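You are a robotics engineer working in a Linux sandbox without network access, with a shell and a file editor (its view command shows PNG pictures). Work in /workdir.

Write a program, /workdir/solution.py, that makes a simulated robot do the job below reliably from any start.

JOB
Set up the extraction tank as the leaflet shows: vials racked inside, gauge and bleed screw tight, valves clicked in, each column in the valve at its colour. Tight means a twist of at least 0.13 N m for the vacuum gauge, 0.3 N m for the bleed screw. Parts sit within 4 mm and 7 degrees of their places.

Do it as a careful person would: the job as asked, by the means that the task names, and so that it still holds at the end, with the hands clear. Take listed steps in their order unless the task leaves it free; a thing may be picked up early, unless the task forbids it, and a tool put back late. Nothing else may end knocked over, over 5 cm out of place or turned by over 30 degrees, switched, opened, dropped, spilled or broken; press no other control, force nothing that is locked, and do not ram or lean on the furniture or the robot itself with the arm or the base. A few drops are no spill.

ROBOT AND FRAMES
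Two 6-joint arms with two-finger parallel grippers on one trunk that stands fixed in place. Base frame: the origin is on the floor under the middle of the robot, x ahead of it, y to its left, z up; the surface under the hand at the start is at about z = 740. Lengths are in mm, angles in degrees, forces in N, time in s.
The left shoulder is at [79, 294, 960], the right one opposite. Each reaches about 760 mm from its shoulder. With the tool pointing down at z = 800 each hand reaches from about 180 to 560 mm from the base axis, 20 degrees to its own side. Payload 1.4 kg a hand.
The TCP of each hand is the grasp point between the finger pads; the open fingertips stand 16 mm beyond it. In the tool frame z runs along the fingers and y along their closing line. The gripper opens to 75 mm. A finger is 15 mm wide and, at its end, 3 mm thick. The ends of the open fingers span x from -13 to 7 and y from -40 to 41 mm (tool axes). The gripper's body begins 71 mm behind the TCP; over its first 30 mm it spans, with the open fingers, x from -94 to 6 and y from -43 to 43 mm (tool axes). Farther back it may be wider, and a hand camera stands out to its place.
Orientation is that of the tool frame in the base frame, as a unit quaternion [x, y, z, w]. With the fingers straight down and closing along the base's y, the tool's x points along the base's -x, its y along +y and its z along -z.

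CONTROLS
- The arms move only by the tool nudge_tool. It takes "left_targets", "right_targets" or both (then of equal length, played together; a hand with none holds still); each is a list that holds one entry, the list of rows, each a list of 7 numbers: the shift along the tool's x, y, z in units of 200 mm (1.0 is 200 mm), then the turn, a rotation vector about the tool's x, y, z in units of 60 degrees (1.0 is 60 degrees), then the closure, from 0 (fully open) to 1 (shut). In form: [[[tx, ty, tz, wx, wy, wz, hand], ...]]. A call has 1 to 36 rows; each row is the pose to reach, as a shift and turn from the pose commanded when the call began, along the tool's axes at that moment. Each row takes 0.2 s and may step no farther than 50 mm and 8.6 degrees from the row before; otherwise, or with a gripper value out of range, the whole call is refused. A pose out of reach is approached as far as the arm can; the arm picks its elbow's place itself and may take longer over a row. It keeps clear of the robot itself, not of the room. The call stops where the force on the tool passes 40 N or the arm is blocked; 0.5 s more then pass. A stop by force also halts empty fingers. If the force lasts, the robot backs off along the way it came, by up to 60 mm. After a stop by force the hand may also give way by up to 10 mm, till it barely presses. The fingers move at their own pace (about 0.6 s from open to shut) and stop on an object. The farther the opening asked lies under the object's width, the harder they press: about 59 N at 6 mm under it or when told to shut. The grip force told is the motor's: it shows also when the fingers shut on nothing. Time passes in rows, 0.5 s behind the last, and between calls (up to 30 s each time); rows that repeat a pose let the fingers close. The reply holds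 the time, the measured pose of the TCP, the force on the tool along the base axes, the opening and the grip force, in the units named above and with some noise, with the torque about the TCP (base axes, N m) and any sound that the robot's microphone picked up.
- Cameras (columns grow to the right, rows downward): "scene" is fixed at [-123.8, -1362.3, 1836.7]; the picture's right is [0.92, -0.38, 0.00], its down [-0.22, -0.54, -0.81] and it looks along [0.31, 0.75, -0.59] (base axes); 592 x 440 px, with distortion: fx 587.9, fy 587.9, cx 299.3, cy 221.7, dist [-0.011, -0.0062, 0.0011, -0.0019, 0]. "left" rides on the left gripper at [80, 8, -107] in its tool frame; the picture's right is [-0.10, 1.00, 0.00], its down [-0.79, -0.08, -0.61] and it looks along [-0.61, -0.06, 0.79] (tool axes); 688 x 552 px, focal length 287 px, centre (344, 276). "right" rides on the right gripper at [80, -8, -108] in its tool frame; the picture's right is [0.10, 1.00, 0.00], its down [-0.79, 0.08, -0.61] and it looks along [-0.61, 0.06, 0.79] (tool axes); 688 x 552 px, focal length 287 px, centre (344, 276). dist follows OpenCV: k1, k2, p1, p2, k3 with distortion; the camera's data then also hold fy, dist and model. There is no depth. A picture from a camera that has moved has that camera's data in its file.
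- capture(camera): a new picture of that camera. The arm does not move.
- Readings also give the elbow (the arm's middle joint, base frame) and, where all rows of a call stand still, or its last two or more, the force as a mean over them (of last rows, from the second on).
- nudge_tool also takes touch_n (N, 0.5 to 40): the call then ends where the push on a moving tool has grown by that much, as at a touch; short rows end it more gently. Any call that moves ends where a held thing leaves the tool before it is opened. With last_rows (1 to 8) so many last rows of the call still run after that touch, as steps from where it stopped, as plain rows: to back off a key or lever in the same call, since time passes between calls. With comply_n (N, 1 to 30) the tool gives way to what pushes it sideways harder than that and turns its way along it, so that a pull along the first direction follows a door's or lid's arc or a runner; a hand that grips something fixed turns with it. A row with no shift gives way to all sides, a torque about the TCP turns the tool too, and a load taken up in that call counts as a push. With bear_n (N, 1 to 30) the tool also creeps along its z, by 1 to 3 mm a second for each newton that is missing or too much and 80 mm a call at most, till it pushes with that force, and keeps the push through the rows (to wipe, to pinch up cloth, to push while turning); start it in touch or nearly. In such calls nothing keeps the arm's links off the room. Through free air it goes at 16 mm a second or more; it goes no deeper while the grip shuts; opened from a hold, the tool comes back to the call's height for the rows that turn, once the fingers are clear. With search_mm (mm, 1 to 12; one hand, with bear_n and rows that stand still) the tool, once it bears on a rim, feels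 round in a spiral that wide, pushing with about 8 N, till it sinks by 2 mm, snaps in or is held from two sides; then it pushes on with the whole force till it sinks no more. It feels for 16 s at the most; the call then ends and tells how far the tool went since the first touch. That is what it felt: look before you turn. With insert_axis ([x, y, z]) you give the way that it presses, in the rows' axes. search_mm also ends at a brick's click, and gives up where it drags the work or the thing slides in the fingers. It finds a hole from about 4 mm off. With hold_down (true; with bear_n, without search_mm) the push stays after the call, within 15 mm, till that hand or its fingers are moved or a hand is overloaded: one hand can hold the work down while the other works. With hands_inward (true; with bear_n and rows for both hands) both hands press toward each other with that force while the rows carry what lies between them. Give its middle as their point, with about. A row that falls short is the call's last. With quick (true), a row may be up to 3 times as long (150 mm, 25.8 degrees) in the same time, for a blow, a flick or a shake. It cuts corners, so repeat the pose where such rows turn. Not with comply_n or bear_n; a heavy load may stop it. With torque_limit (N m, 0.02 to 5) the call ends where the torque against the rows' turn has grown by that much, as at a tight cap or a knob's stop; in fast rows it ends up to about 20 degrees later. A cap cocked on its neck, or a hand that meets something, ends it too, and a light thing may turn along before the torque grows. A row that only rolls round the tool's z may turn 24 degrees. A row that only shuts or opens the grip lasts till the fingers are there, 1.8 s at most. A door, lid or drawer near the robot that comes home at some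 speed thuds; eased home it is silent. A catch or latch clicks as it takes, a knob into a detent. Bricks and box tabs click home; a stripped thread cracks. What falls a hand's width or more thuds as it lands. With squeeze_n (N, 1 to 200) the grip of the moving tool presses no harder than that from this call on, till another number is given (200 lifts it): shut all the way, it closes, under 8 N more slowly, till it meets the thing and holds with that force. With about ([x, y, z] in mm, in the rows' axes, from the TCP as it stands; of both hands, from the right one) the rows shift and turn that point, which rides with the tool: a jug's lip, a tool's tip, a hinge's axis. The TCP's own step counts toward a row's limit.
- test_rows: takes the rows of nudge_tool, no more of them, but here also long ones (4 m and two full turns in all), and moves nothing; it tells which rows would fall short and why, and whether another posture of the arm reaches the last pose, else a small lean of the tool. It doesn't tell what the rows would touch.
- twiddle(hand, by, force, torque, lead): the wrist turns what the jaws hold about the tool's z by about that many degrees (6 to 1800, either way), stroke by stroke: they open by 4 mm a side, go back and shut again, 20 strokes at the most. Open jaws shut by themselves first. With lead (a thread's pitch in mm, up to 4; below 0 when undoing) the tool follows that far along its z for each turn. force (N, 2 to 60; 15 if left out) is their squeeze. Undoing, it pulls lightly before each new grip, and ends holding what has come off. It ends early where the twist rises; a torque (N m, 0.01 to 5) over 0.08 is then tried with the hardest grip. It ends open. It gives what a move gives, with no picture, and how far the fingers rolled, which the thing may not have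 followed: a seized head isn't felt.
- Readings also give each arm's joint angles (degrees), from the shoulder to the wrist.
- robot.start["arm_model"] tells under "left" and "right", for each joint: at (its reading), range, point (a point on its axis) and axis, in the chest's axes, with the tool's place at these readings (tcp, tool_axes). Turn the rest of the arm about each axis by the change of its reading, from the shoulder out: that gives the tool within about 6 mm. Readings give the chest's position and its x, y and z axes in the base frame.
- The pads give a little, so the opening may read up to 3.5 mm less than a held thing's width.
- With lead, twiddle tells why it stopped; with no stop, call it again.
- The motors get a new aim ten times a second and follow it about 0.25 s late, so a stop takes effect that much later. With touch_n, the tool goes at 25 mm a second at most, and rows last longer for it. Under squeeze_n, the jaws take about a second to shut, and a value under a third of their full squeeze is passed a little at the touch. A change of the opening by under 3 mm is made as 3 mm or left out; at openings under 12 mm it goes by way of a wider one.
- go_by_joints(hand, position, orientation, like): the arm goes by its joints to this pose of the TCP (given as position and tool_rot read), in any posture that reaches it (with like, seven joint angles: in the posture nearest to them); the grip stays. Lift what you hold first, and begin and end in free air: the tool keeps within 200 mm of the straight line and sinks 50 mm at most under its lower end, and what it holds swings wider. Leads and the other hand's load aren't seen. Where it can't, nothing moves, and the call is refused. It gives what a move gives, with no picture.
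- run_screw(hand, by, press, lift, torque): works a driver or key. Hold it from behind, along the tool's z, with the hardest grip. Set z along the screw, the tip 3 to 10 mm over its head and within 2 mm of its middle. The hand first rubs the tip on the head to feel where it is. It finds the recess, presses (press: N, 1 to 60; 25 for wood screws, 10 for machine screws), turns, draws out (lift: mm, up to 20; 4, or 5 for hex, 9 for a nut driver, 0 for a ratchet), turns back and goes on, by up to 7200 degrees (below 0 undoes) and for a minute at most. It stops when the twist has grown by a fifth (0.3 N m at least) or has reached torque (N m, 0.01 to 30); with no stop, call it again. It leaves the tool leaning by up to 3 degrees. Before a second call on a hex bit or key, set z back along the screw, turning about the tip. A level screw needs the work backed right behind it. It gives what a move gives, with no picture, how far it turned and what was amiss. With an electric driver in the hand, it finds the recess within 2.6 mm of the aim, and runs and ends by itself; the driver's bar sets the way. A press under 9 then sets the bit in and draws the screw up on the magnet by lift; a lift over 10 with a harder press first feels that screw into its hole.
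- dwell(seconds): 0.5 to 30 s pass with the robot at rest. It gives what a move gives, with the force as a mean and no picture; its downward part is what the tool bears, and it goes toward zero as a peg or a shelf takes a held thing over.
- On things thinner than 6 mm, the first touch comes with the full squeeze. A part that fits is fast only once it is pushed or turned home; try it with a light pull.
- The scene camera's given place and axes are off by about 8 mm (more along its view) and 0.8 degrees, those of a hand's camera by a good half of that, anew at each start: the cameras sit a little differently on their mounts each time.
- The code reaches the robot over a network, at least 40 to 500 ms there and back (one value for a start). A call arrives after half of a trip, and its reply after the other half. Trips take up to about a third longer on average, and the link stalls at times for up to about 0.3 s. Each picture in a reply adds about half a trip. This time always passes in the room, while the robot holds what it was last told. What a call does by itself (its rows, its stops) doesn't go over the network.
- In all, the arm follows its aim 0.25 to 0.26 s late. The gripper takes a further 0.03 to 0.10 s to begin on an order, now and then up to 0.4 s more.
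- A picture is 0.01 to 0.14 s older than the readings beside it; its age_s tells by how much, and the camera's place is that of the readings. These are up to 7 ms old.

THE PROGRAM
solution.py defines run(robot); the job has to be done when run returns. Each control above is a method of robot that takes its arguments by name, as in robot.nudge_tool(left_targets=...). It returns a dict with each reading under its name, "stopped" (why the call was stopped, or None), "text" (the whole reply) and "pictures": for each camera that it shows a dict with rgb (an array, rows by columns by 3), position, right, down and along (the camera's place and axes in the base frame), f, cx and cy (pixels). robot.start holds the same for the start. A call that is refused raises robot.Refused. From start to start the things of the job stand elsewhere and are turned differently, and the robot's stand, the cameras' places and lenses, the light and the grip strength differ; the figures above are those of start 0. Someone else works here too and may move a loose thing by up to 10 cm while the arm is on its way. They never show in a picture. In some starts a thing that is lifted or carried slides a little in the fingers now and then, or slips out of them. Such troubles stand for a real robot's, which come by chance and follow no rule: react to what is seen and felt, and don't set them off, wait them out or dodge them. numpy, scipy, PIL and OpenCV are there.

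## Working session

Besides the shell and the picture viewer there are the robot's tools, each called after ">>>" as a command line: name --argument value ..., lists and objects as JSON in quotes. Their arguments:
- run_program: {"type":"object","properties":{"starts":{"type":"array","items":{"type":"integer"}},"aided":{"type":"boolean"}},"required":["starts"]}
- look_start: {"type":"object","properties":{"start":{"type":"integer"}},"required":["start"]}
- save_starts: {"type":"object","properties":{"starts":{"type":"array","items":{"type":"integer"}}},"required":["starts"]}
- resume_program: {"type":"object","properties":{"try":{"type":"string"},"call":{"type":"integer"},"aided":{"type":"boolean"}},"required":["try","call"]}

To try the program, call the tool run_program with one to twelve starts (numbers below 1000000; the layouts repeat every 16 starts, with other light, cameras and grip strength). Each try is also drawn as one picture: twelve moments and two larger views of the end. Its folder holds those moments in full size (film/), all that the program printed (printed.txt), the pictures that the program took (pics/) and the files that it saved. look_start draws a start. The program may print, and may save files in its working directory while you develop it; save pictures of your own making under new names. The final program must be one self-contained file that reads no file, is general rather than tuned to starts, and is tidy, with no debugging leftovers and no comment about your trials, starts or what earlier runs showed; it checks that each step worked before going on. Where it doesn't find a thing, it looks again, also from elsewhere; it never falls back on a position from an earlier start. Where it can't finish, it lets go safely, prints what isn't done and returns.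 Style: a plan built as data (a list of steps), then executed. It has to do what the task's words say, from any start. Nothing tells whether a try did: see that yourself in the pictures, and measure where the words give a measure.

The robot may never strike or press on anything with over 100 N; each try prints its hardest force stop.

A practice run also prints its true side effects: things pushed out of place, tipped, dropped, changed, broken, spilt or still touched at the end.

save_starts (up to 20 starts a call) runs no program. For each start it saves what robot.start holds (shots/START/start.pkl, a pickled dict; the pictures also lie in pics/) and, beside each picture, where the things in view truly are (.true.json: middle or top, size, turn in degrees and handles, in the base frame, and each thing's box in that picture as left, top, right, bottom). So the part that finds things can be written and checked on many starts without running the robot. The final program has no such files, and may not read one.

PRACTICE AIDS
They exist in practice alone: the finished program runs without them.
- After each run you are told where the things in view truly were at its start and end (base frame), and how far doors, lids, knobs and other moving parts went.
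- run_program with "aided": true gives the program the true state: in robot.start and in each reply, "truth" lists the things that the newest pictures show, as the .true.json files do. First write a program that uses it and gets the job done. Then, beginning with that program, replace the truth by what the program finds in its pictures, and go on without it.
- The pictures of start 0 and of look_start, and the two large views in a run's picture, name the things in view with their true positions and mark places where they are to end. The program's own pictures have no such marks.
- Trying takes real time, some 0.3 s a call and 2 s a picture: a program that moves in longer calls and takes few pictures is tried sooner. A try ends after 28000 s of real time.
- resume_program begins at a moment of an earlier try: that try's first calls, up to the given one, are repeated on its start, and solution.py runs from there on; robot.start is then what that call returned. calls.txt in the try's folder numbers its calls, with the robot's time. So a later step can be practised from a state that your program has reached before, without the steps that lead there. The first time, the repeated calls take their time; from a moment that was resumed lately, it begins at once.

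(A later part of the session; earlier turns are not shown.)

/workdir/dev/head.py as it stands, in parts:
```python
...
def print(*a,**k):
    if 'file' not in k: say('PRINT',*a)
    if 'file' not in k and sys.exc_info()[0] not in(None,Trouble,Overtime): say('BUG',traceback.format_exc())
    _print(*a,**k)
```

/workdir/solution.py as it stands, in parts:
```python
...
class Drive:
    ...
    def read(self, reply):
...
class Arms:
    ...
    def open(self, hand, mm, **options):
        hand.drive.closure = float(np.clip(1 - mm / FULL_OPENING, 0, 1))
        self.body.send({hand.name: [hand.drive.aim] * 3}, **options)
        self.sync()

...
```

```bash
cd /workdir; cat src/h_hands.py
```

```text
# ---------------------------------------------------------------- picking and placing

PATIENCE = 4000                                   # seconds after which no further move is begun
FULL_SQUEEZE = 200
SQUEEZE = {"vial": 30, **dict.fromkeys(COLOURS, 30)}
PUSHES = (12, 18, 24, 30, 36)
# Where to try a seat, ahead of its middle and beside it, one try after the other.
PROBES = [(0, 0), (0, 0), (0, 0), (1, 0), (-1, 0), (0, 1), (0, -1)]
NUDGES = [(0, 0, 0), (1.5, 0, 0), (-1.5, 1.5, 0), (-1.5, -1.5, 0), (1.5, -1.5, 0)]      # to free a thing that binds in a hole
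TIGHTEST = -2.5                                   # the least clearance to plan with, where there is no better way
STEADY = 6.5                                      # a valve that rests no higher than this over its seat stands by itself

# torque is what to tighten to, with room to spare; drag is what shows that the thread has taken.
Thread = namedtuple("Thread", "torque squeeze drag")
THREADS = {"gauge": Thread(0.25, 30, 0.0), "screw": Thread(0.45, FULL_SQUEEZE, 0.11)}
LEAD = 1.5                                        # mm a turn


def downward(newtons):
    return np.array([0, 0, -newtons, 0, 0, 0.0])


def is_seated(thing, seat):
    return not thing.lost and thing.parent is seat.host and is_in(thing, seat)


class Hands:
    """Takes hold of things and puts them down, looking before and after."""

    def __init__(self, body, belief, arms, eyes):
        self.body, self.belief, self.arms, self.eyes = body, belief, arms, eyes

    def hover(self, hand, T, rise, opening=None):
        """Goes over a frame, drawn in toward the shoulder as far as the reach demands."""
        inward = unit((hand.chain.points[0] - T[:3, 3]) * [1, 1, 0])
        for back in range(0, 80, 4):
            q = hand.solve(shifted(T, rise * UP + back * inward))
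            if q is not None:
                return self.arms.travel(hand, q, opening)
        raise Trouble("the %s hand can't reach that far" % hand.name)

    def confirm(self, hand, thing):
        """Looks whether a thing is where it is believed to be, and finds it if it isn't."""
        before = thing.middle()
        if self.eyes.look(hand, thing).get(thing, 1) > (0.6 if thing.kind in COLOURS and thing.parent else 0.45):
            return norm(thing.middle() - before) < 7
        back = hand.q
        self.eyes.relocate(thing, hand)
        if norm(thing.middle() - before) > 4:
            return False
        self.arms.park(self.belief.other(hand))
        self.arms.travel(hand, back)
        return True

    def stance(self, hand, thing, grip, seat=None, near=None):
        """The best way to stand at a thing or at its seat; a little tighter than planned will do."""
        T, rise = (thing.pose(), lift_of(thing)) if seat is None else (seat_frame(seat), seat.depth + HOVER)
        room = Room(self.belief, hand, [thing], alone=True)
        for tight, higher in ((0, rise), (-3.5, rise - 8)):
            stance = Stances(room, thing, T, higher, seat is None, tight).best(grip, near)
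            if stance.frame is not None:
                return stance
        raise Trouble("there is no room for the hand at the %s" % thing.name)

    def straddle(self, hand, thing, grip):
        """Brings the open fingers round a thing; gives their stance, or None if it has been moved."""
        self.arms.park(self.belief.other(hand))
        stance = self.stance(hand, thing, grip)
        over = apply(thing.pose(), thing.shape.extremes)[:, 2].max() + 30 - stance.frame[2, 3]
        self.hover(hand, stance.frame, over + 16, stance.opening)
        if not self.confirm(hand, thing):
            return None
        stance = self.stance(hand, thing, grip, near=hand.q)
        if gap(hand.pose(), stance.frame)[1] > 20:
            self.hover(hand, stance.frame, over + 16)
        hand.drive.closure = 1 - stance.opening / FULL_OPENING
        above, side = shifted(stance.frame, (over - 6) * UP), stance.frame[:3, 1]
        slack = min((stance.opening - grip.width) / 2, 9)
        for attempt in range(4):
            self.arms.follow(hand, self.arms.straight(hand, above))
            stopped, error = self.body.stop, (hand.pose() - above)[:3, 3]
            if abs(error @ side) < 0.3 * slack + 0.3 * attempt and norm(error) < 6:
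                break
            self.arms.rise(hand, 14)
            if stopped or attempt and error[2] > 10:
                self.belief.snags.append(stance.frame)
                raise Trouble("the hand is held up over the %s" % thing.name)
        for attempt in range(5):
            self.arms.follow(hand, self.arms.straight(hand, stance.frame, 8), slop=6)
            error = (hand.pose() - stance.frame)[:3, 3]
            beyond = hand.solve(shifted(stance.frame, -0.7 * error))
            if error[2] > 2 + 0.5 * attempt and beyond is not None and not self.body.stop:
                self.arms.follow(hand, [beyond], slop=0)                 # a joint may have stuck short of its aim
            stopped, error = self.body.stop, (hand.pose() - stance.frame)[:3, 3]
            if (abs(error @ side) < 0.4 * slack + 1 + 0.5 * attempt and abs(error @ cross(UP, side)) < 2.2 + 0.6 * attempt
                    and -3.5 - 0.5 * attempt < error[2] < 2 + 0.5 * attempt):
                return stance
            self.arms.follow(hand, self.arms.straight(hand, above))
            if stopped or attempt and error[2] > 6:
                self.belief.snags.append(stance.frame)
                break
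        raise Trouble("the fingers don't get round the %s" % thing.name)

    def shut(self, hand, grip, squeeze):
        self.arms.open(hand, 0, squeeze_n=squeeze)
        if self.body.stop:
            self.arms.open(hand, 0)
        return grip.width - 5 < hand.opening < grip.width + 5.5

    def grasp(self, hand, thing, grip):
        """Takes hold of a thing; gives the hand's stance, or None if the thing has been moved."""
        stance = self.straddle(hand, thing, grip)
        if stance is None:
            return None
        if not self.shut(hand, grip, SQUEEZE.get(thing.kind, FULL_SQUEEZE)):
            self.let_go(hand, stance.opening, 50)
            self.eyes.relocate(thing, hand)
            raise Trouble("the fingers have missed the %s" % thing.name)
        # The pads centre the thing and turn it square to them, unless they have caught a long one by its edges.
        nominal = inverse(grip.frame)
        seen = min((inverse(hand.pose()) @ T for T in alike(thing, thing.pose())), key=lambda T: gap(T, nominal)[1])
        slide = (apply(seen, apply(grip.frame, PADS)) - PADS) * [1, 0, 1]
        askew = thing.big and hand.opening > grip.width + 0.6
        local = twisted(nominal, np.r_[slide, turn_of(seen[:3, :3] @ nominal[:3, :3].T) * [askew, 1, askew]], np.array(PADS, float))
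        hand.source = Seat(None, thing.pose(), 8)
        doubt = grip_doubt(0.8, 2) + (spread(1, 4) if askew else spread(0.2, 0.5))
        self.belief.put(thing, hand.pose() @ local, doubt, hand, apply(hand.pose(), PADS))
        hand.held, hand.gripped = thing, hand.opening
        return stance

    def let_go(self, hand, opening, rise):
        """Eases off, opens and lifts the hand."""
        self.arms.relax(hand)
        self.arms.open(hand, opening)
        self.arms.rise(hand, rise)

    def release(self, hand, seat, opening):
        thing, T = hand.held, seat_frame(seat)
        top = max(apply(place, thing.shape.extremes)[:, 2].max() for place in (T, thing.pose()))
        if seat.host is None:
            thing.sunk_to = 0.0
            T = shifted(T, (thing.middle() - apply(T, thing.shape.centre)) * [1, 1, 0])
            self.belief.put(thing, T, resting_doubt(thing, 2.5))
        else:
            thing.sunk_to = T[2, 3] + seat.depth
            above = max(offset_from(thing, seat)[1], 0) * (seat.depth < 15)       # in a deep hole it slides to the bottom
            self.belief.put(thing, thing.pose() if thing.big else shifted(T, above * UP), seated_doubt(thing, 1.5), seat.host)
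        hand.held = None
        self.let_go(hand, opening, top + 36 - hand.pose()[2, 3])

    def carry(self, hand, seat):
        """Brings what a hand holds over a seat; gives the thing's frame to be within it, and the opening to let go with."""
        thing = hand.held
        if seat.host is not None and seat.host.root().misses > 1:
            self.eyes.relocate(seat.host.root())
        for _ in range(3):
            self.arms.park(self.belief.other(hand))
            stance = self.stance(hand, thing, Grip(inverse(thing.local), hand.opening, 0), seat)
            final = inverse(seat_frame(seat)) @ stance.frame @ thing.local
            rim = -np.inf if seat.host is None else apply(seat.host.root().pose(), seat.host.root().shape.extremes)[:, 2].max()
            self.hover(hand, stance.frame, max(seat.depth, rim - seat_frame(seat)[2, 3] - 3) + HOVER)
            if seat.host is None or self.confirm(hand, seat.host):
                return final, stance.opening
        raise Trouble("the %s doesn't stay in its place" % seat.host.name)

    def aim_at(self, hand, seat, final, height):
        """The tool's frame at which what it holds is at a height over a seat."""
        return shifted(seat_frame(seat) @ final @ inverse(hand.held.local), height * UP)

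    def height(self, hand, seat):
        return offset_from(hand.held, seat)[1]

    def lower(self, hand, mm):
        """Goes straight down from where the hand is, till it lags; the soft joints give way to what it meets."""
        start = hand.pose()
        for down in np.linspace(0, mm, int(abs(mm) / 12.5) + 2)[1:]:
            self.arms.follow(hand, self.arms.straight(hand, shifted(start, -down * UP), 4), slop=0)
            self.arms.check_hold(hand)
            if (start - hand.pose())[2, 3] < down - 6:
                return

    def sink(self, hand, seat, final):
        """Guides a held thing down a deep seat, a little at a time, till it is near the bottom or held up.

        A long thing is kept to its place by sight; a round one finds its own way, since it binds if it is pushed sideways."""
        big, nudge = hand.held.big, (0, 0, 0)
        nudges = iter(() if big else NUDGES)
        while (height := self.height(hand, seat)) > 14:
            step = min(20 if big else 11, height - 7)
            goal = self.aim_at(hand, seat, final, height - step) if big else shifted(hand.pose(), nudge - step * UP)
            self.arms.follow(hand, self.arms.straight(hand, goal, 6), slop=0)
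            nudge = next(nudges, None) if self.height(hand, seat) > height - 0.35 * step else (0, 0, 0)
            if nudge is None:
                return
        self.lower(hand, self.height(hand, seat) + 3)

    def bear(self, hand, start, end):
        """Changes the force that a hand bears down with; says whether the arm has stood it."""
        ramp = np.r_[np.linspace(start, end, int(abs(end - start) / 4) + 2)[1:], end]
        return self.arms.follow(hand, [hand.q] * len(ramp), [downward(force) for force in ramp], slop=0)

    def press(self, hand, pushes, strain=0.93):
        """Bears down on a held thing, ever harder, till it is heard to snap in; then eases off."""
        snaps, last = self.body.snaps, 0.0
        for newtons in np.unique(np.minimum(pushes, strain * hand.chain.strength(hand.q))):
            last = newtons * self.bear(hand, last, newtons)
            if not last or self.body.snaps > snaps:
                break
        self.bear(hand, last, 0)
        self.arms.check_hold(hand)

    def peck(self, hand, seat, final):
        """Lines a held thing up just over a seat's mouth and lowers it with a light push."""
        for attempt in range(5):
            mouth = self.aim_at(hand, seat, final, seat.depth + 4)
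            high = shifted(mouth, 9 * UP)
            self.arms.follow(hand, self.arms.straight(hand, high) + self.arms.straight(hand, mouth, 4, high), slop=5)
            if offset_from(hand.held, seat)[0] < 0.7 + 0.2 * attempt + 0.8 * hand.held.big:
                break
        self.lower(hand, self.height(hand, seat) - max(seat.depth - 15, seat.slack - 7))
        if seat.depth > 15 and hand.held.big:
            self.eyes.look(hand)
        for _ in range(3):
            beside, above, _ = offset_from(hand.held, seat)
            if seat.depth > 15 and above < seat.depth - 8 and beside < 4 + 3 * hand.held.big:
                self.sink(hand, seat, final)
            above = self.height(hand, seat)
            if above > seat.slack - 3:
                self.press(hand, [5])
            if not 8 < self.height(hand, seat) < above - 4:
                break
        if seat.lock == "snap" and self.height(hand, seat) < seat.slack + 1:
            self.press(hand, PUSHES[:1])
            if self.height(hand, seat) > STEADY - 0.4:
                self.press(hand, [16], 1.35)

    def has_entered(self, hand, seat, snaps, attempt):
        """Whether a held thing is far enough in its seat, by feel and by sight; it is made fast there if the grip allows."""
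        thing, height = hand.held, self.height(hand, seat)
        enough = np.clip(seat.slack - 1.5 + 0.7 * attempt, seat.depth - 10, seat.depth - 2.8)
        if seat.lock == "snap":
            enough = STEADY + 0.2 * max(attempt, 1)
        if self.body.snaps == snaps and (height < seat.slack + 2 if seat.depth < 15 else seat.slack < height < enough):
            self.eyes.look(hand)
        beside, above, lean = offset_from(thing, seat)
        in_line = not thing.big and beside < 7 and above > -5 and lean < 15
        entered = is_in(thing, seat) and seat.lock != "snap" or in_line and above < enough
        if seat.lock == "thread":
            entered = thing.fast = self.catches(hand, seat) if THREADS[thing.kind].drag else entered
        elif seat.lock == "snap":
            if in_line and above < max(enough, seat.slack - 0.6) and self.body.snaps == snaps and tilt_of(hand.pose()) < 32:
                self.press(hand, PUSHES[1:])
            thing.fast = self.body.snaps > snaps
        return entered or thing.fast

    def withdraw(self, hand, host, lift):
        """Lifts a held thing out of a host, if it has one; says whether it is out. A host that comes along is set down again."""
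        self.arms.rise(hand, lift)
        self.arms.check_hold(hand)
        if host is None or hand.held.big or not self.eyes.has_come_along(hand, host):
            return True
        self.lower(hand, lift + 2)
        return False

    def insert(self, hand, seat):
        """Puts what a hand holds into a seat and keeps hold of it; gives the opening to let go with."""
        thing, snaps = hand.held, self.body.snaps
        final, opening = self.carry(hand, seat)
        if seat.host is None:
            self.arms.follow(hand, self.arms.straight(hand, self.aim_at(hand, seat, final, 6), 6))
            self.lower(hand, self.height(hand, seat) + 3)
            return opening
        for attempt, (ahead, beside) in enumerate(PROBES):
            if attempt in (2, 5) or attempt == 0 and seat.depth < 15 and not thing.big:
< truncated lines 276-300 >
...thdraw(hand, host, lift + 8):
            self.eyes.look(hand)
            self.release(hand, seat, self.insert(hand, seat))
        else:
            self.release(hand, thing.goal, stance.opening)
        self.confirm(hand, thing)
        return is_seated(thing, seat)

    def upright_grip(self, thing, seat, merit):
        """The hand and the grip from above that suit some work on a seated thing best."""
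        planner, options = Planner(self.belief, thing, -1.0), []
        for (now, then), grip in product(zip(planner.source, planner.at(seat)), grips(thing.kind)):
            if tilt_of(grip.frame) < 46 and np.isfinite(then.best(grip).cost + now.best(grip).cost):
                cost = grip.cost + now.best(grip).cost + 3 * thing.failed.count((now.hand.name, id(grip)))
                options.append((cost - merit(now.hand, now.best(grip)), now.hand, grip))
        if not options:
            raise Trouble("no hand gets at the %s from above" % thing.name)
        return min(options, key=lambda option: option[0])[1:]

    def click(self, hand, thing, grip, seat):
        """Takes hold of a thing that rests in its seat and presses it home; says whether it was there to be taken."""
        snaps, stance = self.body.snaps, self.grasp(hand, thing, grip)
        if stance is None:
            return False
        closing, axis = hand.pose()[:3, 1], hand.source.frame[:3, 2]
        lean = cross(unit(axis - (axis @ closing) * closing), UP)
        if norm(lean) > np.radians(4.5):
            self.arms.follow(hand, self.arms.straight(hand, twisted(hand.pose(), np.r_[0, 0, 0, 0.8 * lean], thing.pose()[:3, 3]), 4), slop=0)
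        self.press(hand, PUSHES + (42,) * (len(thing.failed) > 0))
        self.release(hand, seat, stance.opening)
        thing.fast = self.body.snaps > snaps
        self.confirm(hand, thing)
        if not thing.fast:
            raise Trouble("the %s hasn't clicked in" % thing.name)
        return True

    def choose(self, thing, seat, keep_off, aside):
        """The hand, the grip and the seat of a thing's next transfer; small things that hem it in are moved first."""
        for _ in range(3):
            for tight in (0, TIGHTEST):
                plan = Planner(self.belief, thing, tight).plan(seat, keep_off, aside)
                if plan:
                    return plan[1:]
            near = [other for other in self.belief.known() if not other.big and other is not thing and other.parent is None
                    and norm(other.middle() - thing.middle()) < thing.shape.radius + 90]
            if not Planner(self.belief, thing, TIGHTEST, near).plan(seat, keep_off, aside):
                break
            for other in sorted(near, key=lambda other: norm(other.middle() - thing.middle()))[:3]:
                plan = Planner(self.belief, other).plan(None, lambda places: np.linalg.norm(places - thing.middle()[:2], axis=1) < 130, True)
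                if plan:
                    self.transfer(plan[1], other, *plan[2:])
                    break
            else:
                break
        raise Trouble("no hand can bring the %s to its place" % thing.name)

    def move(self, thing, seat, keep_off=nowhere, aside=False):
        """Takes a thing one move nearer to a seat, or with aside to a stop; says whether that has gone as planned."""
        if self.body.clock > PATIENCE:
            raise Trouble("time has run out")
        clicking = not aside and seat.lock == "snap" and is_seated(thing, seat)
        if clicking:
            hand, grip = self.upright_grip(thing, seat, lambda hand, stance: min(hand.chain.strength(hand.solve(stance.frame)), 42) / 4)
        else:
            hand, grip, seat = self.choose(thing, seat, keep_off, aside)
        try:
            return (self.click if clicking else self.transfer)(hand, thing, grip, seat)
        except Trouble as trouble:
            print("Trying again, since %s." % trouble)
            thing.failed.append((hand.name, id(grip)))
            self.recover()
            return False

    def bring(self, thing, seat):
        """Sees to it that a thing is in a seat."""
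        thing.goal = seat
        for _ in range(10):
            self.eyes.review(thing)
            if thing.parent is seat.host and not thing.fast and not is_in(thing, seat):
                self.eyes.relocate(thing)
            if thing.fast or is_seated(thing, seat) and seat.lock != "snap":
                return
            self.move(thing, seat)
        raise Trouble("the %s couldn't be brought to its place" % thing.name)

    def put_aside(self, thing, keep_off, seat):
        """Gets a thing out of a zone, to where it is handy for a seat; says whether that has worked."""
        try:
            for _ in range(3):
                self.eyes.review(thing)
                if not keep_off(thing.middle()[None, :2])[0] or self.move(thing, seat, keep_off, True):
                    return True
        except Trouble as trouble:
            print("Leaving the %s where it is, since %s." % (thing.name, trouble))
            self.recover()
        return False

    # ------------------------------------------------------------ after a mishap

    def recover(self):
        """Leaves both hands empty, with what they held put down safely."""
        for hand in self.belief.hands.values():
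            if hand.held is not None:
                self.arms.relax(hand)
                try:
                    if hand.holds():
                        self.set_down(hand)
                except Trouble as trouble:
                    print("Letting go, since %s." % trouble)
            if hand.held is not None:
                self.abandon(hand)

    def set_down(self, hand):
        """Puts what a hand holds in the handiest free place; a thing that is fast stays where it is."""
        thing, stop = hand.held, hand.source
        if thing.fast:
            return self.release(hand, thing.goal, hand.opening + 14)
        self.arms.rise(hand, 30)
        self.eyes.look(hand)
        if not thing.big:
            planner, grip = Planner(self.belief, thing), Grip(inverse(thing.local), hand.opening, 0)
            side, best = list(self.belief.hands.values()).index(hand), np.inf
            for extra, seat in planner.stops(nowhere, (90, 75, 105, 60, 120, 40, 20)):
                stances = planner.at(seat)[side]
                if extra + stances.bound(grip) < best and extra + stances.best(grip).cost < best:
                    best, stop = extra + stances.best(grip).cost, seat
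        self.release(hand, stop, self.insert(hand, stop))
        self.confirm(hand, thing)

    def abandon(self, hand):
        """Lowers what a hand still holds onto whatever is under it and lets go; the thing has to be found anew."""
        thing, room = hand.held, Room(self.belief, hand, alone=True)
        if hand.holds():
            self.arms.rise(hand, -next((mm for mm in range(0, 300, 3) if room.distance(
                apply(shifted(thing.pose(), -mm * UP), thing.shape.cloud)) < 0), 0))
        hand.held = None
        self.belief.lose(thing)
        self.let_go(hand, min(hand.gripped + 16, FULL_OPENING), 40)

    # ------------------------------------------------------------ screwing

    def sweep(self, hand, thing, T, opening):
        """The widest range of turns about an upright thing that a hand has from a frame, as its two ends in degrees."""
        room, ends = Room(self.belief, hand, [thing], alone=True), [0, 0]
        for k, step in enumerate((-5, 5)):
            while abs(ends[k]) < 220 and ends[1] - ends[0] < 300:
                S = turned(T, thing.middle(), ends[k] + step)
                q = hand.solve(S)
                if q is None or hand.leeway(q) < 5 or min(room.clearance(S, opening), room.arm_room(q, opening)) < 1:
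                    break
                ends[k] += step
        return ends

    def swing(self, hand, T, centre, start, end, newtons=0.0, pace=7.0, **options):
        """Turns a hand from one angle to another about the upright through a point; says whether it got there."""
        path = [hand.solve(turned(T, centre, angle)) for angle in np.linspace(start, end, int(abs(end - start) / pace) + 2)[1:]]
        if any(q is None for q in path):
            raise Trouble("the %s hand can't turn that far" % hand.name)
        return self.arms.follow(hand, path, [downward(newtons)] * len(path), slop=0 if newtons else 5, **options)

    def catches(self, hand, seat):
        """Whether the thread of a held thing has taken: a little turn then meets some drag."""
        thing, T, drags = hand.held, hand.pose(), []
        beside, above, _ = offset_from(thing, seat)
        if beside > 5 or above > seat.slack + 2:
            return False
        centre = thing.middle()
        angles = np.linspace(0, max(self.sweep(hand, thing, T, hand.opening)[0], -48), 5)
        for start, end in zip(angles, angles[1:]):
            self.swing(hand, T, centre, start, end, 5, 4)
            drags.append(hand.drive.torque[2])
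        self.arms.check_hold(hand)
        return angles[-1] > -20 or np.mean(drags[1:]) > THREADS[thing.kind].drag

    def screw_down(self, thing, seat, torque):
        """Turns a thing stroke by stroke, till two strokes in a row have run up against a torque."""
        def merit(hand, stance):
            low, high = self.sweep(hand, thing, *stance[1:])
            return min(high - low, 220) / 50 - 10 * (high - low < 40) - abs(tilt_of(stance.frame) - 15) / 10

        hand, grip = self.upright_grip(thing, seat, merit)
        stance = self.straddle(hand, thing, grip)
        if stance is None:
            raise Trouble("the %s doesn't stay in its place" % thing.name)
        centre, height = thing.middle(), np.clip(offset_from(thing, seat)[1], 0, seat.slack)
        low, high = self.sweep(hand, thing, shifted(stance.frame, -height * UP), stance.opening)
        angle = turns = stops = 0
        try:
            while stops < 2 and turns < seat.slack / LEAD + 2:
                T = shifted(stance.frame, -min(LEAD * turns + 1, height + 1) * UP)
                start = min(high, angle + 70) if stops else high
                self.swing(hand, T, centre, angle, start)
                if not self.shut(hand, grip, THREADS[thing.kind].squeeze):
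                    raise Trouble("the fingers have missed the %s" % thing.name)
                self.bear(hand, 0, 8)
                free = self.swing(hand, T, centre, start, low, 8, 3 if stops else 7, torque_limit=torque)
                stops = 0 if free and hand.drive.torque[2] < torque else stops + 1
                halfway = (low + start) / 2
                angle = halfway + np.degrees(angle_about(UP, turned(T, centre, halfway)[:3, 1], hand.pose()[:3, 1]))
                turns += max(start - angle, 20) / 360
                self.arms.relax(hand)
                self.arms.open(hand, stance.opening)
        finally:
            self.let_go(hand, stance.opening, 45)
            thing.local = shifted(thing.local, -min(LEAD * turns, height) * UP)
            self.belief.loosen(thing, spread([0.3, 0.3, 3], 0.3), thing.middle())
        return hand

    def tighten(self, thing, seat):
        """Screws a thing tight, and looks whether it has come all the way down."""
        for share in (1, 1.2, 1.4):
            self.eyes.relocate(thing, self.screw_down(thing, seat, share * THREADS[thing.kind].torque))
            if thing.parent is not seat.host:
                break
            if offset_from(thing, seat)[1] < 2.2:
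                return
        raise Trouble("the %s doesn't get tight" % thing.name)

    # ------------------------------------------------------------ the tank

    def wall_grip(self, hand, T, pitch):
        """The tool's frame that pinches the end wall on a hand's side, for a frame of the tank."""
        left = T[:3, 0] * np.sign(T[1, 0])
        return tool(T[:3, 3] + hand.side * 126.5 * left + 83 * UP, heading(left) - 90, pitch) @ frame([8, 0, -7])

    def wall_pitches(self, *frames):
        """The hands that reach their end walls at some frames of the tank, each with the least pitch that it needs."""
        pitches = {}
        for hand, pitch in product(self.belief.hands.values(), range(65, 10, -5)):
            postures = [hand.solve(shifted(self.wall_grip(hand, T, pitch), z * UP)) for T in frames for z in (0, 45)]
            if all(q is not None and hand.leeway(q) > 5 for q in postures):
                pitches[hand] = pitch
        return pitches

    def draw(self, tank, goal):
        """Slides the tank over the bench with both hands; a hand that alone reaches it pushes it lengthwise toward the other."""
        pitches = self.wall_pitches(tank.pose(), goal)
        hands = list(pitches)
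        if not hands:
            raise Trouble("the tank is out of reach")
        if len(hands) == 1:
            goal = tank.pose() @ frame([-50 * hands[0].side * np.sign(tank.pose()[1, 0]), 0, 0])
        for hand in self.belief.hands.values():
            self.arms.park(hand)
        for hand in hands:
            self.hover(hand, self.wall_grip(hand, tank.pose(), pitches[hand]), 45, 26)
            if not self.confirm(hand, tank):
                return
        for hand in hands:
            for z in (26, 0):
                self.arms.follow(hand, self.arms.straight(hand, shifted(self.wall_grip(hand, tank.pose(), pitches[hand]), z * UP), 8))
        for hand in hands:
            self.arms.open(hand, 0, squeeze_n=FULL_SQUEEZE)
        pull = 14.0
        for _ in range(4 * all(2 < hand.opening < 11 for hand in hands)):
            start, before = tank.pose(), [hand.pose() for hand in hands]
            if norm((goal - start)[:2, 3]) < 5:
                break
            shares = np.linspace(0, 1, int(gap(start, goal)[0] / 5) + 3)[1:]
            paths = {hand.name: [hand.solve(blend(start, goal, s) @ inverse(start) @ T) for s in shares] for hand, T in zip(hands, before)}
            if any(q is None for path in paths.values() for q in path):
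                break
            wrench = np.r_[pull / len(hands) * unit((goal - start)[:3, 3]), 0, 0, 0]
            self.body.follow(paths, {name: [wrench] * len(shares) for name in paths}, slop=0)
            self.arms.sync()
            old, new = (np.array([apply(T, PADS) for T in frames]) for frames in (before, [hand.pose() for hand in hands]))
            moved = np.r_[(new - old).mean(0) * [1, 1, 0], angle_about(UP, old[-1] - old[0], new[-1] - new[0]) * UP]
            tank.local = twisted(tank.local, moved, old.mean(0))
            self.belief.loosen(tank, resting_doubt(tank, 2.5), tank.middle())
            pull += 3
        self.body.follow({hand.name: [hand.q] * 2 for hand in hands}, slop=0)
        for hand in hands:
            self.arms.open(hand, 26)
        for hand in hands:
            self.arms.rise(hand, 45)
        for hand in hands:
            self.confirm(hand, tank)
```

```bash
cd /workdir; grep -n -A14 '"rack"' src/b_shapes.py | head -40; sed -n 1,200p src/e_room.py | grep -n -E "^class |^def |    def |\"\"\"" ; cat runs/029_start112/printed.txt | cut -c1-200 | head; sed -n 88,112p runs/029_start112/calls.txt | tr '\n' ';'; ls runs/029_start112/pics | grep png | tr '\n' ' ' | cut -c1-1500
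```

```text
146:    "rack": Shape(brick(121, 30, (0, 2.8), "teal"), brick(99.8, 14, (2.8, 9.2), "teal"), brick(99.8, 14, (32, 51.7), "teal"),
147-                  *[brick(sorted((92.4 * s, 99.8 * s)), 14, (9.2, 32), "teal") for s in (-1, 1)],
148-                  *[brick(sorted((92.4 * s, 99.8 * s)), 9.6, (51.7, 69.3), "teal") for s in (-1, 1)],
149-                  *[rod(8.3, decal(51.7), "pit", x) for x in SLOTS]),
150-    "lid": Shape(brick(122, 31, (0, 6), "black"), brick(130, 39, (6, 11.9), "grey"), brick(126, 15.1, (11.9, 25.6), "grey"),
151-                 *[brick((x - 12, x + 12), y, decal(11.9), colour)
152-                   for x, colour in zip(SLOTS, COLOURS) for y in ((-35, -19), (19, 35))],
153-                 *[rod(3.3, decal(25.6), "hole", x) for x in SLOTS],
154-                 *[rod(4.8, (25.6, 37), "grey", x) for x in (-STUD, STUD)], shaded_to=10),
155-    "strip": Shape(brick(117.8, 16, (0, 14), "slate"), *[rod(3.8, decal(14), "hole", x) for x in STORES]),
156-    "tray": Shape(brick(117.8, 19, (0, 24.3), "slate")),
157-    "vial": Shape(rod(7.4, (0, 66), "brown"), rod(6.3, decal(66), "hole")),
158-    "gauge": Shape(rod(9.3, (0, 14.5), "brass"), rod(20, (14.5, 33), "black"), rod(18.2, decal(33), "white")),
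159-    "screw": Shape(rod(9.1, (0, 13.3), "brass"), rod(13, (13.3, 26), "brass")),
160-    "valve": Shape(rod(3.1, (0, 10), "white"), rod(5.6, (10, 18), "black"), rod(7.2, (18, 32), "black"),
10:class Room:
11:    """What one hand, and what it carries, has to keep clear of."""
13:    def __init__(self, belief, hand, without=(), alone=False):
28:    def distance(self, points, margins=0.0):
29:        """The least distance of some points from the surroundings, less their margins."""
53:    def clearance(self, T, opening):
54:        """Of the hand at a frame; the farther from the fingertips, the more room is asked for."""
58:    def hazard(self, T, opening):
59:        """What it costs that the hand at a frame is near to things that tip over, or low beyond the sides of the job's area."""
65:    def arm_room(self, q, opening):
66:        """Of the forearm and the wrist at a posture, and of the hand from the robot's body."""
73:    def passage(self, q, opening):
74:        """Of the hand, its forearm and its load at a posture."""
80:    def course(self, postures, mm=14.0):
81:        """Postures a short way apart along straight joint moves."""
89:    def route(self, start, goal, opening, least_lift=0):
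90:        """Postures to pass on a clear way between two others: with the arm raised as far as is needed, or else by a detour."""
95:        def will_do(q, wanted):
96:            """A small part is kept over the bench, unless room is scarce."""
101:        def is_clear(postures, wanted):
128:class Arms:
129:    """Moves the hands by what is believed of them."""
131:    def __init__(self, body, belief):
134:    def sync(self):
137:    def follow(self, hand, path, wrenches=None, **options):
143:    def open(self, hand, mm, **options):
148:    def check_hold(self, hand):
152:    def travel(self, hand, goal, opening=None):
153:        """Goes to a posture by a clear way; by a higher one if it is stopped."""
168:    def rise(self, hand, mm):
169:        """Lifts a hand straight up, as far as it gets."""
176:    def relax(self, hand):
179:    def rest_posture(self, hand):
182:    def park(self, hand):
187:    def straight(self, hand, goal, mm=12.0, start=None):
188:        """Postures along a straight line to a frame."""
Trying again, since the rack has slipped out.
Trouble with the rack in the tank: the rack is nowhere to be seen.
Trouble with the rack in the tank: the rack is nowhere to be seen.
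Trouble with the rack in the tank: the rack is nowhere to be seen.
Not done: the rack in the tank; drawing the tank nearer; vial 1 in the rack; vial 2 in the rack; vial 3 in the rack; vial 4 in the rack; vial 5 in the rack; checking the vials; the lid on the tank; th
88 231.1 s nudge_tool;89 231.4 s capture;90 232.7 s capture;91 240.2 s nudge_tool;92 244.3 s nudge_tool;93 244.7 s capture;94 246.6 s nudge_tool;95 248.5 s nudge_tool;96 250.2 s nudge_tool;97 252.1 s nudge_tool;98 252.5 s capture;99 255.6 s nudge_tool;100 256.8 s nudge_tool;101 258.1 s nudge_tool;102 260.0 s nudge_tool;103 261.9 s nudge_tool;104 269.0 s nudge_tool;105 270.7 s nudge_tool;106 271.1 s capture;107 276.7 s nudge_tool;108 277.1 s capture;109 282.6 s nudge_tool;110 283.0 s capture;111 296.1 s nudge_tool;112 296.5 s capture;000_left.png 000_right.png 000_scene.png 004_right.png 006_right.png 009_right.png 012_right.png 015_right.png 017_right.png 021_left.png 024_left.png 026_left.png 029_left.png 032_left.png 034_left.png 039_right.png 045_right.png 054_right.png 056_right.png 062_right.png 071_right.png 075_left.png 078_left.png 081_left.png 083_left.png 087_right.png 089_right.png 092_right.png 096_left.png 098_right.png 113_left.png 114_right.png 118_right.png 123_right.png 133_right.png 135_right.png 137_right.png 140_right.png 142_right.png 144_right.png 147_right.png 149_right.png 151_right.png 153_right.png 155_right.png 158_right.png 160_right.png 162_right.png 166_left.png 168_left.png 170_left.png 172_left.png 175_left.png 179_right.png 181_right.png 183_right.png 186_right.png 188_right.png 190_right.png 192_right.png 195_right.png 197_right.png 199_right.png 201_right.png 203_right.png 205_right.png 208_right.png 210_right.png 212_right.png 216_left.png 218_left.png 221_left.png 223_left.png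 226_left.png 228_left.png 230_left.png 232_left.png 234_left.png 236_left.png 240_right.png 242_right.png 244_right.png 246_right.png 248_right.png 250_right.png 253_right.png 255_right.png 259_left.png 261_left.png 263_left.png 266_left.png 268_left.png 270_left.png 272_left.png 274_left.png 278_right.png 280_right.png 282_right.png 284_right.png 286_right.png 288_right.png 290_right.png 293_right.png 295_right.png 297_right.png 300_right.png 302_right.png 304_right.png 307_left.png 309_left.pn
```

```bash
cd /workdir; export OPENBLAS_NUM_THREADS=1; sed -n 274,302p src/h_hands.py; sed -n 128,195p src/e_room.py; python - <<'EOF'
import cv2,numpy as np
fs=['123_right','133_right','135_right','137_right','147_right','149_right']
ims=[cv2.resize(cv2.imread(f'/workdir/runs/029_start112/pics/{f}.png')[::-1,::-1].copy(),(516,414)) for f in fs]
for f,im in zip(fs,ims): cv2.putText(im,f,(3,14),0,.5,(0,255,255),1)
cv2.imwrite('/workdir/v/a.png',np.vstack([np.hstack(ims[:3]),np.hstack(ims[3:])]))
EOF
```

```text
        for attempt, (ahead, beside) in enumerate(PROBES):
            if attempt in (2, 5) or attempt == 0 and seat.depth < 15 and not thing.big:
                self.eyes.side_look(hand, apply(seat_frame(seat), seat.depth * UP))
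            if thing.misses > 1:
                raise Trouble("the %s has shifted in the fingers" % thing.name)
            above = self.aim_at(hand, seat, final, seat.depth + HOVER)
            if gap(hand.pose(), above)[1] > 15 or hand.solve(above) is None:
                final, opening = self.carry(hand, seat)
            side = hand.pose()[:3, 1] @ seat.host.pose()[:3, :3] * [1, 1, 0]
            probe = (2.5 if thing.big else 1.3) * (ahead * cross(side, UP) + beside * side)
            self.peck(hand, seat._replace(frame=shifted(seat.frame, probe)), final)
            if self.has_entered(hand, seat, snaps, attempt):
                return opening
            if not self.withdraw(hand, seat.host, seat.depth + HOVER - self.height(hand, seat)):
                return opening
            if not self.confirm(hand, seat.host):
                final, opening = self.carry(hand, seat)
        raise Trouble("the %s doesn't go into the %s" % (thing.name, seat.host.name))

    def transfer(self, hand, thing, grip, seat):
        """Picks a thing up and puts it in a seat; says whether it is there."""
        lift, host = lift_of(thing), thing.parent if thing.goal and thing.parent is thing.goal.host else None
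        stance = self.grasp(hand, thing, grip)
        if stance is None:
            return False
        thing.sunk_to = 0.0
        if self.withdraw(hand, host, lift + 8):
            self.eyes.look(hand)
            self.release(hand, seat, self.insert(hand, seat))
class Arms:
    """Moves the hands by what is believed of them."""

    def __init__(self, body, belief):
        self.body, self.belief = body, belief

    def sync(self):
        self.belief.advance(self.body.readings())

    def follow(self, hand, path, wrenches=None, **options):
        hand.drive.load = WEIGHTS.get(hand.held and hand.held.kind, 0.0)
        done = self.body.follow({hand.name: path}, wrenches and {hand.name: wrenches}, **options)
        self.sync()
        return done

    def open(self, hand, mm, **options):
        hand.drive.closure = float(np.clip(1 - mm / FULL_OPENING, 0, 1))
        self.body.send({hand.name: [hand.drive.aim] * 3}, **options)
        self.sync()

    def check_hold(self, hand):
        if hand.held is not None and not hand.holds():
            raise Trouble("the %s has slipped out" % hand.held.name)

    def travel(self, hand, goal, opening=None):
        """Goes to a posture by a clear way; by a higher one if it is stopped."""
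        if opening is not None:
            hand.drive.closure = 1 - opening / FULL_OPENING
        self.sync()
        for least_lift in range(3):
            room = Room(self.belief, hand)
            course = np.array([hand.q] + room.course([hand.q] + room.route(hand.q, goal, max(hand.opening, opening or 0), least_lift)))
            count = int(0.55 * len(course)) + 2
            along = (1 - np.cos(np.linspace(0, np.pi, count + 1)[1:])) / 2 * (len(course) - 1)
            done = self.follow(hand, list(np.array([np.interp(along, np.arange(len(course)), joint) for joint in course.T]).T))
            self.check_hold(hand)
            if done:
                return
        raise Trouble("the %s arm was stopped on its way" % hand.name)

    def rise(self, hand, mm):
        """Lifts a hand straight up, as far as it gets."""
        start = hand.pose()
        path = [hand.solve(shifted(start, z * UP)) for z in np.linspace(0, mm, int(abs(mm) / 9) + 2)[1:]]
        path = [q for q in path if q is not None]
        if path:
            self.follow(hand, path)

    def relax(self, hand):
        self.follow(hand, [hand.q] * 2, slop=0)

    def rest_posture(self, hand):
        return hand.solve(tool([270, 440 * hand.side, 1000], 30 * hand.side, 10))

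    def park(self, hand):
        self.sync()
        if np.abs(hand.q - self.rest_posture(hand)).max() > 0.15:
            self.travel(hand, self.rest_posture(hand))

    def straight(self, hand, goal, mm=12.0, start=None):
        """Postures along a straight line to a frame."""
        start = hand.pose() if start is None else start
        way, degrees = gap(start, goal)
        count = int(max(way, 2.5 * degrees) / mm) + 1
        path = [hand.solve(blend(start, goal, (k + 1) / count)) for k in range(count)]
        if path[-1] is None:
            raise Trouble("the %s hand can't reach that far" % hand.name)
        return [q for q in path if q is not None]
```

View /workdir/v/a.png

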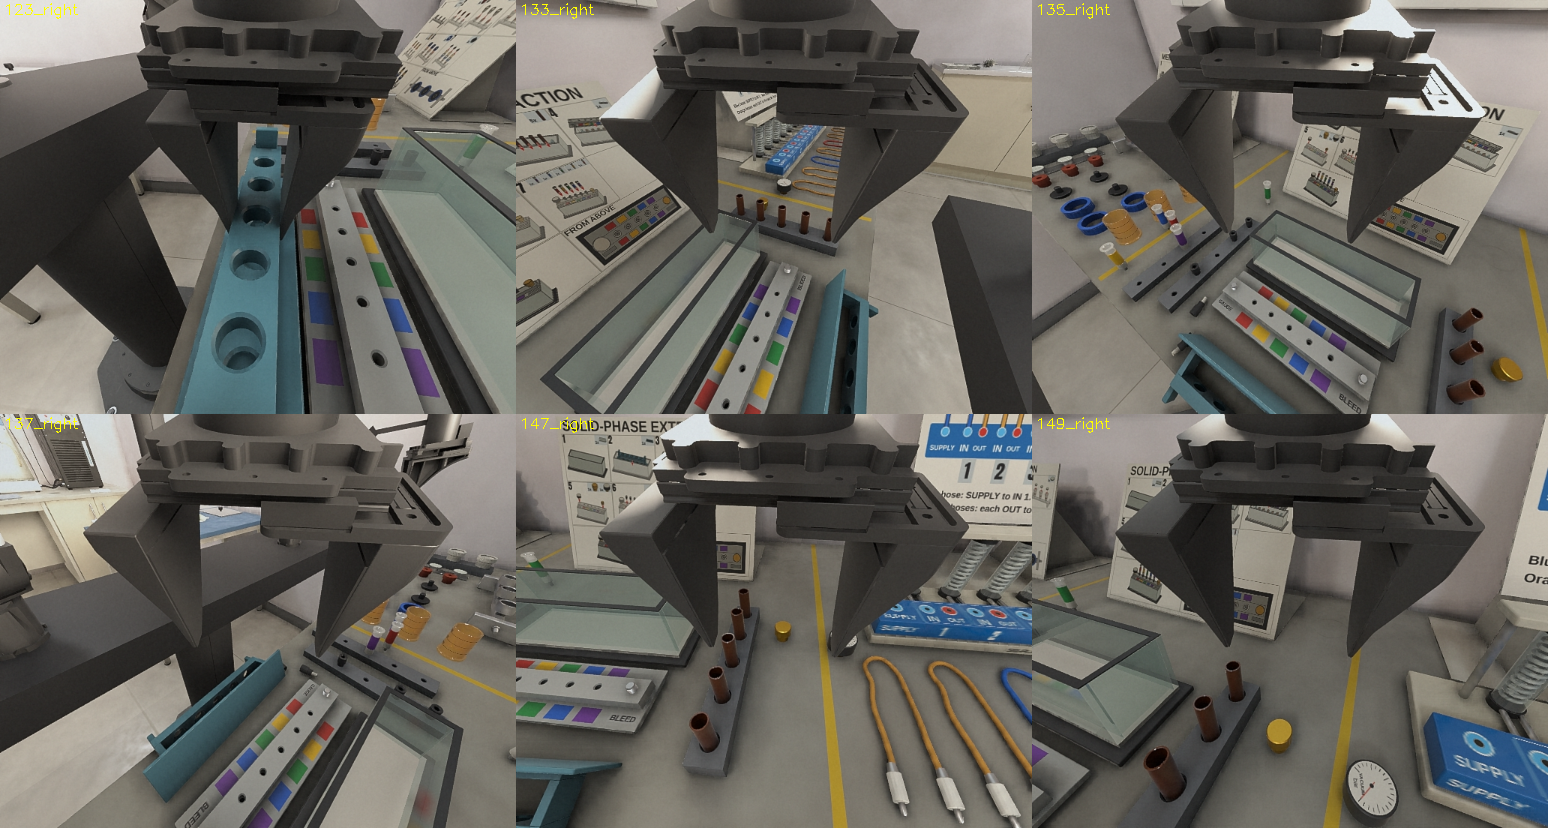

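```bash
cd /workdir; md5sum solution.py old/final_v25.py runs/029_start*/solution.py | awk '{print $1}' | sort | uniq -c; python -c "import ast;ast.parse(open('solution.py').read());print('parses')"; grep -n -E "^(import|from) " solution.py; echo "-- file access / truth / leftovers:"; grep -n -i -E "[^._a-z]open\(|pickle|json|imread|imwrite|np\.(load|save)|truth|aided|debug|todo|layout|trial" solution.py; for d in runs/029_start*; do echo "== $d ($(tail -1 $d/calls.txt | cut -d' ' -f2,3))"; cut -c1-130 $d/printed.txt; done
```

```text
     14 350773ead7739c61f22f0464d9fd7cda
parses
6:import re
7:from collections import namedtuple
8:from functools import cached_property, lru_cache
9:from itertools import product
11:import cv2
12:import numpy as np
13:from scipy.spatial.transform import Rotation
-- file access / truth / leftovers:
1476:    def open(self, hand, mm, **options):
== runs/029_start112 (2134.4 s)
Trying again, since the rack has slipped out.
Trouble with the rack in the tank: the rack is nowhere to be seen.
Trouble with the rack in the tank: the rack is nowhere to be seen.
Trouble with the rack in the tank: the rack is nowhere to be seen.
Not done: the rack in the tank; drawing the tank nearer; vial 1 in the rack; vial 2 in the rack; vial 3 in the rack; vial 4 in the
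== runs/029_start120 (2241.6 s)
Trying again, since there is no room for the hand at the valve.
The tank is set up.
== runs/029_start121 (1937.9 s)
The tank is set up.
== runs/029_start129 (1910.9 s)
The tank is set up.
== runs/029_start130 (1792.2 s)
The tank is set up.
== runs/029_start134 (2014.8 s)
Trying again, since the lid has slipped out.
The tank is set up.
== runs/029_start139 (1893.5 s)
Trying again, since the vial has slipped out.
The tank is set up.
== runs/029_start163 (2120.4 s)
Trying again, since there is no room for the hand at the valve.
The tank is set up.
== runs/029_start168 (2104.0 s)
Trying again, since there is no room for the hand at the rack.
The tank is set up.
== runs/029_start172 (1879.7 s)
Trying again, since the fingers don't get round the valve.
The tank is set up.
== runs/029_start174 (1769.8 s)
Trying again, since the fingers don't get round the valve.
The tank is set up.
== runs/029_start191 (2047.2 s)
Trying again, since the valve doesn't go into the lid.
The tank is set up.
```

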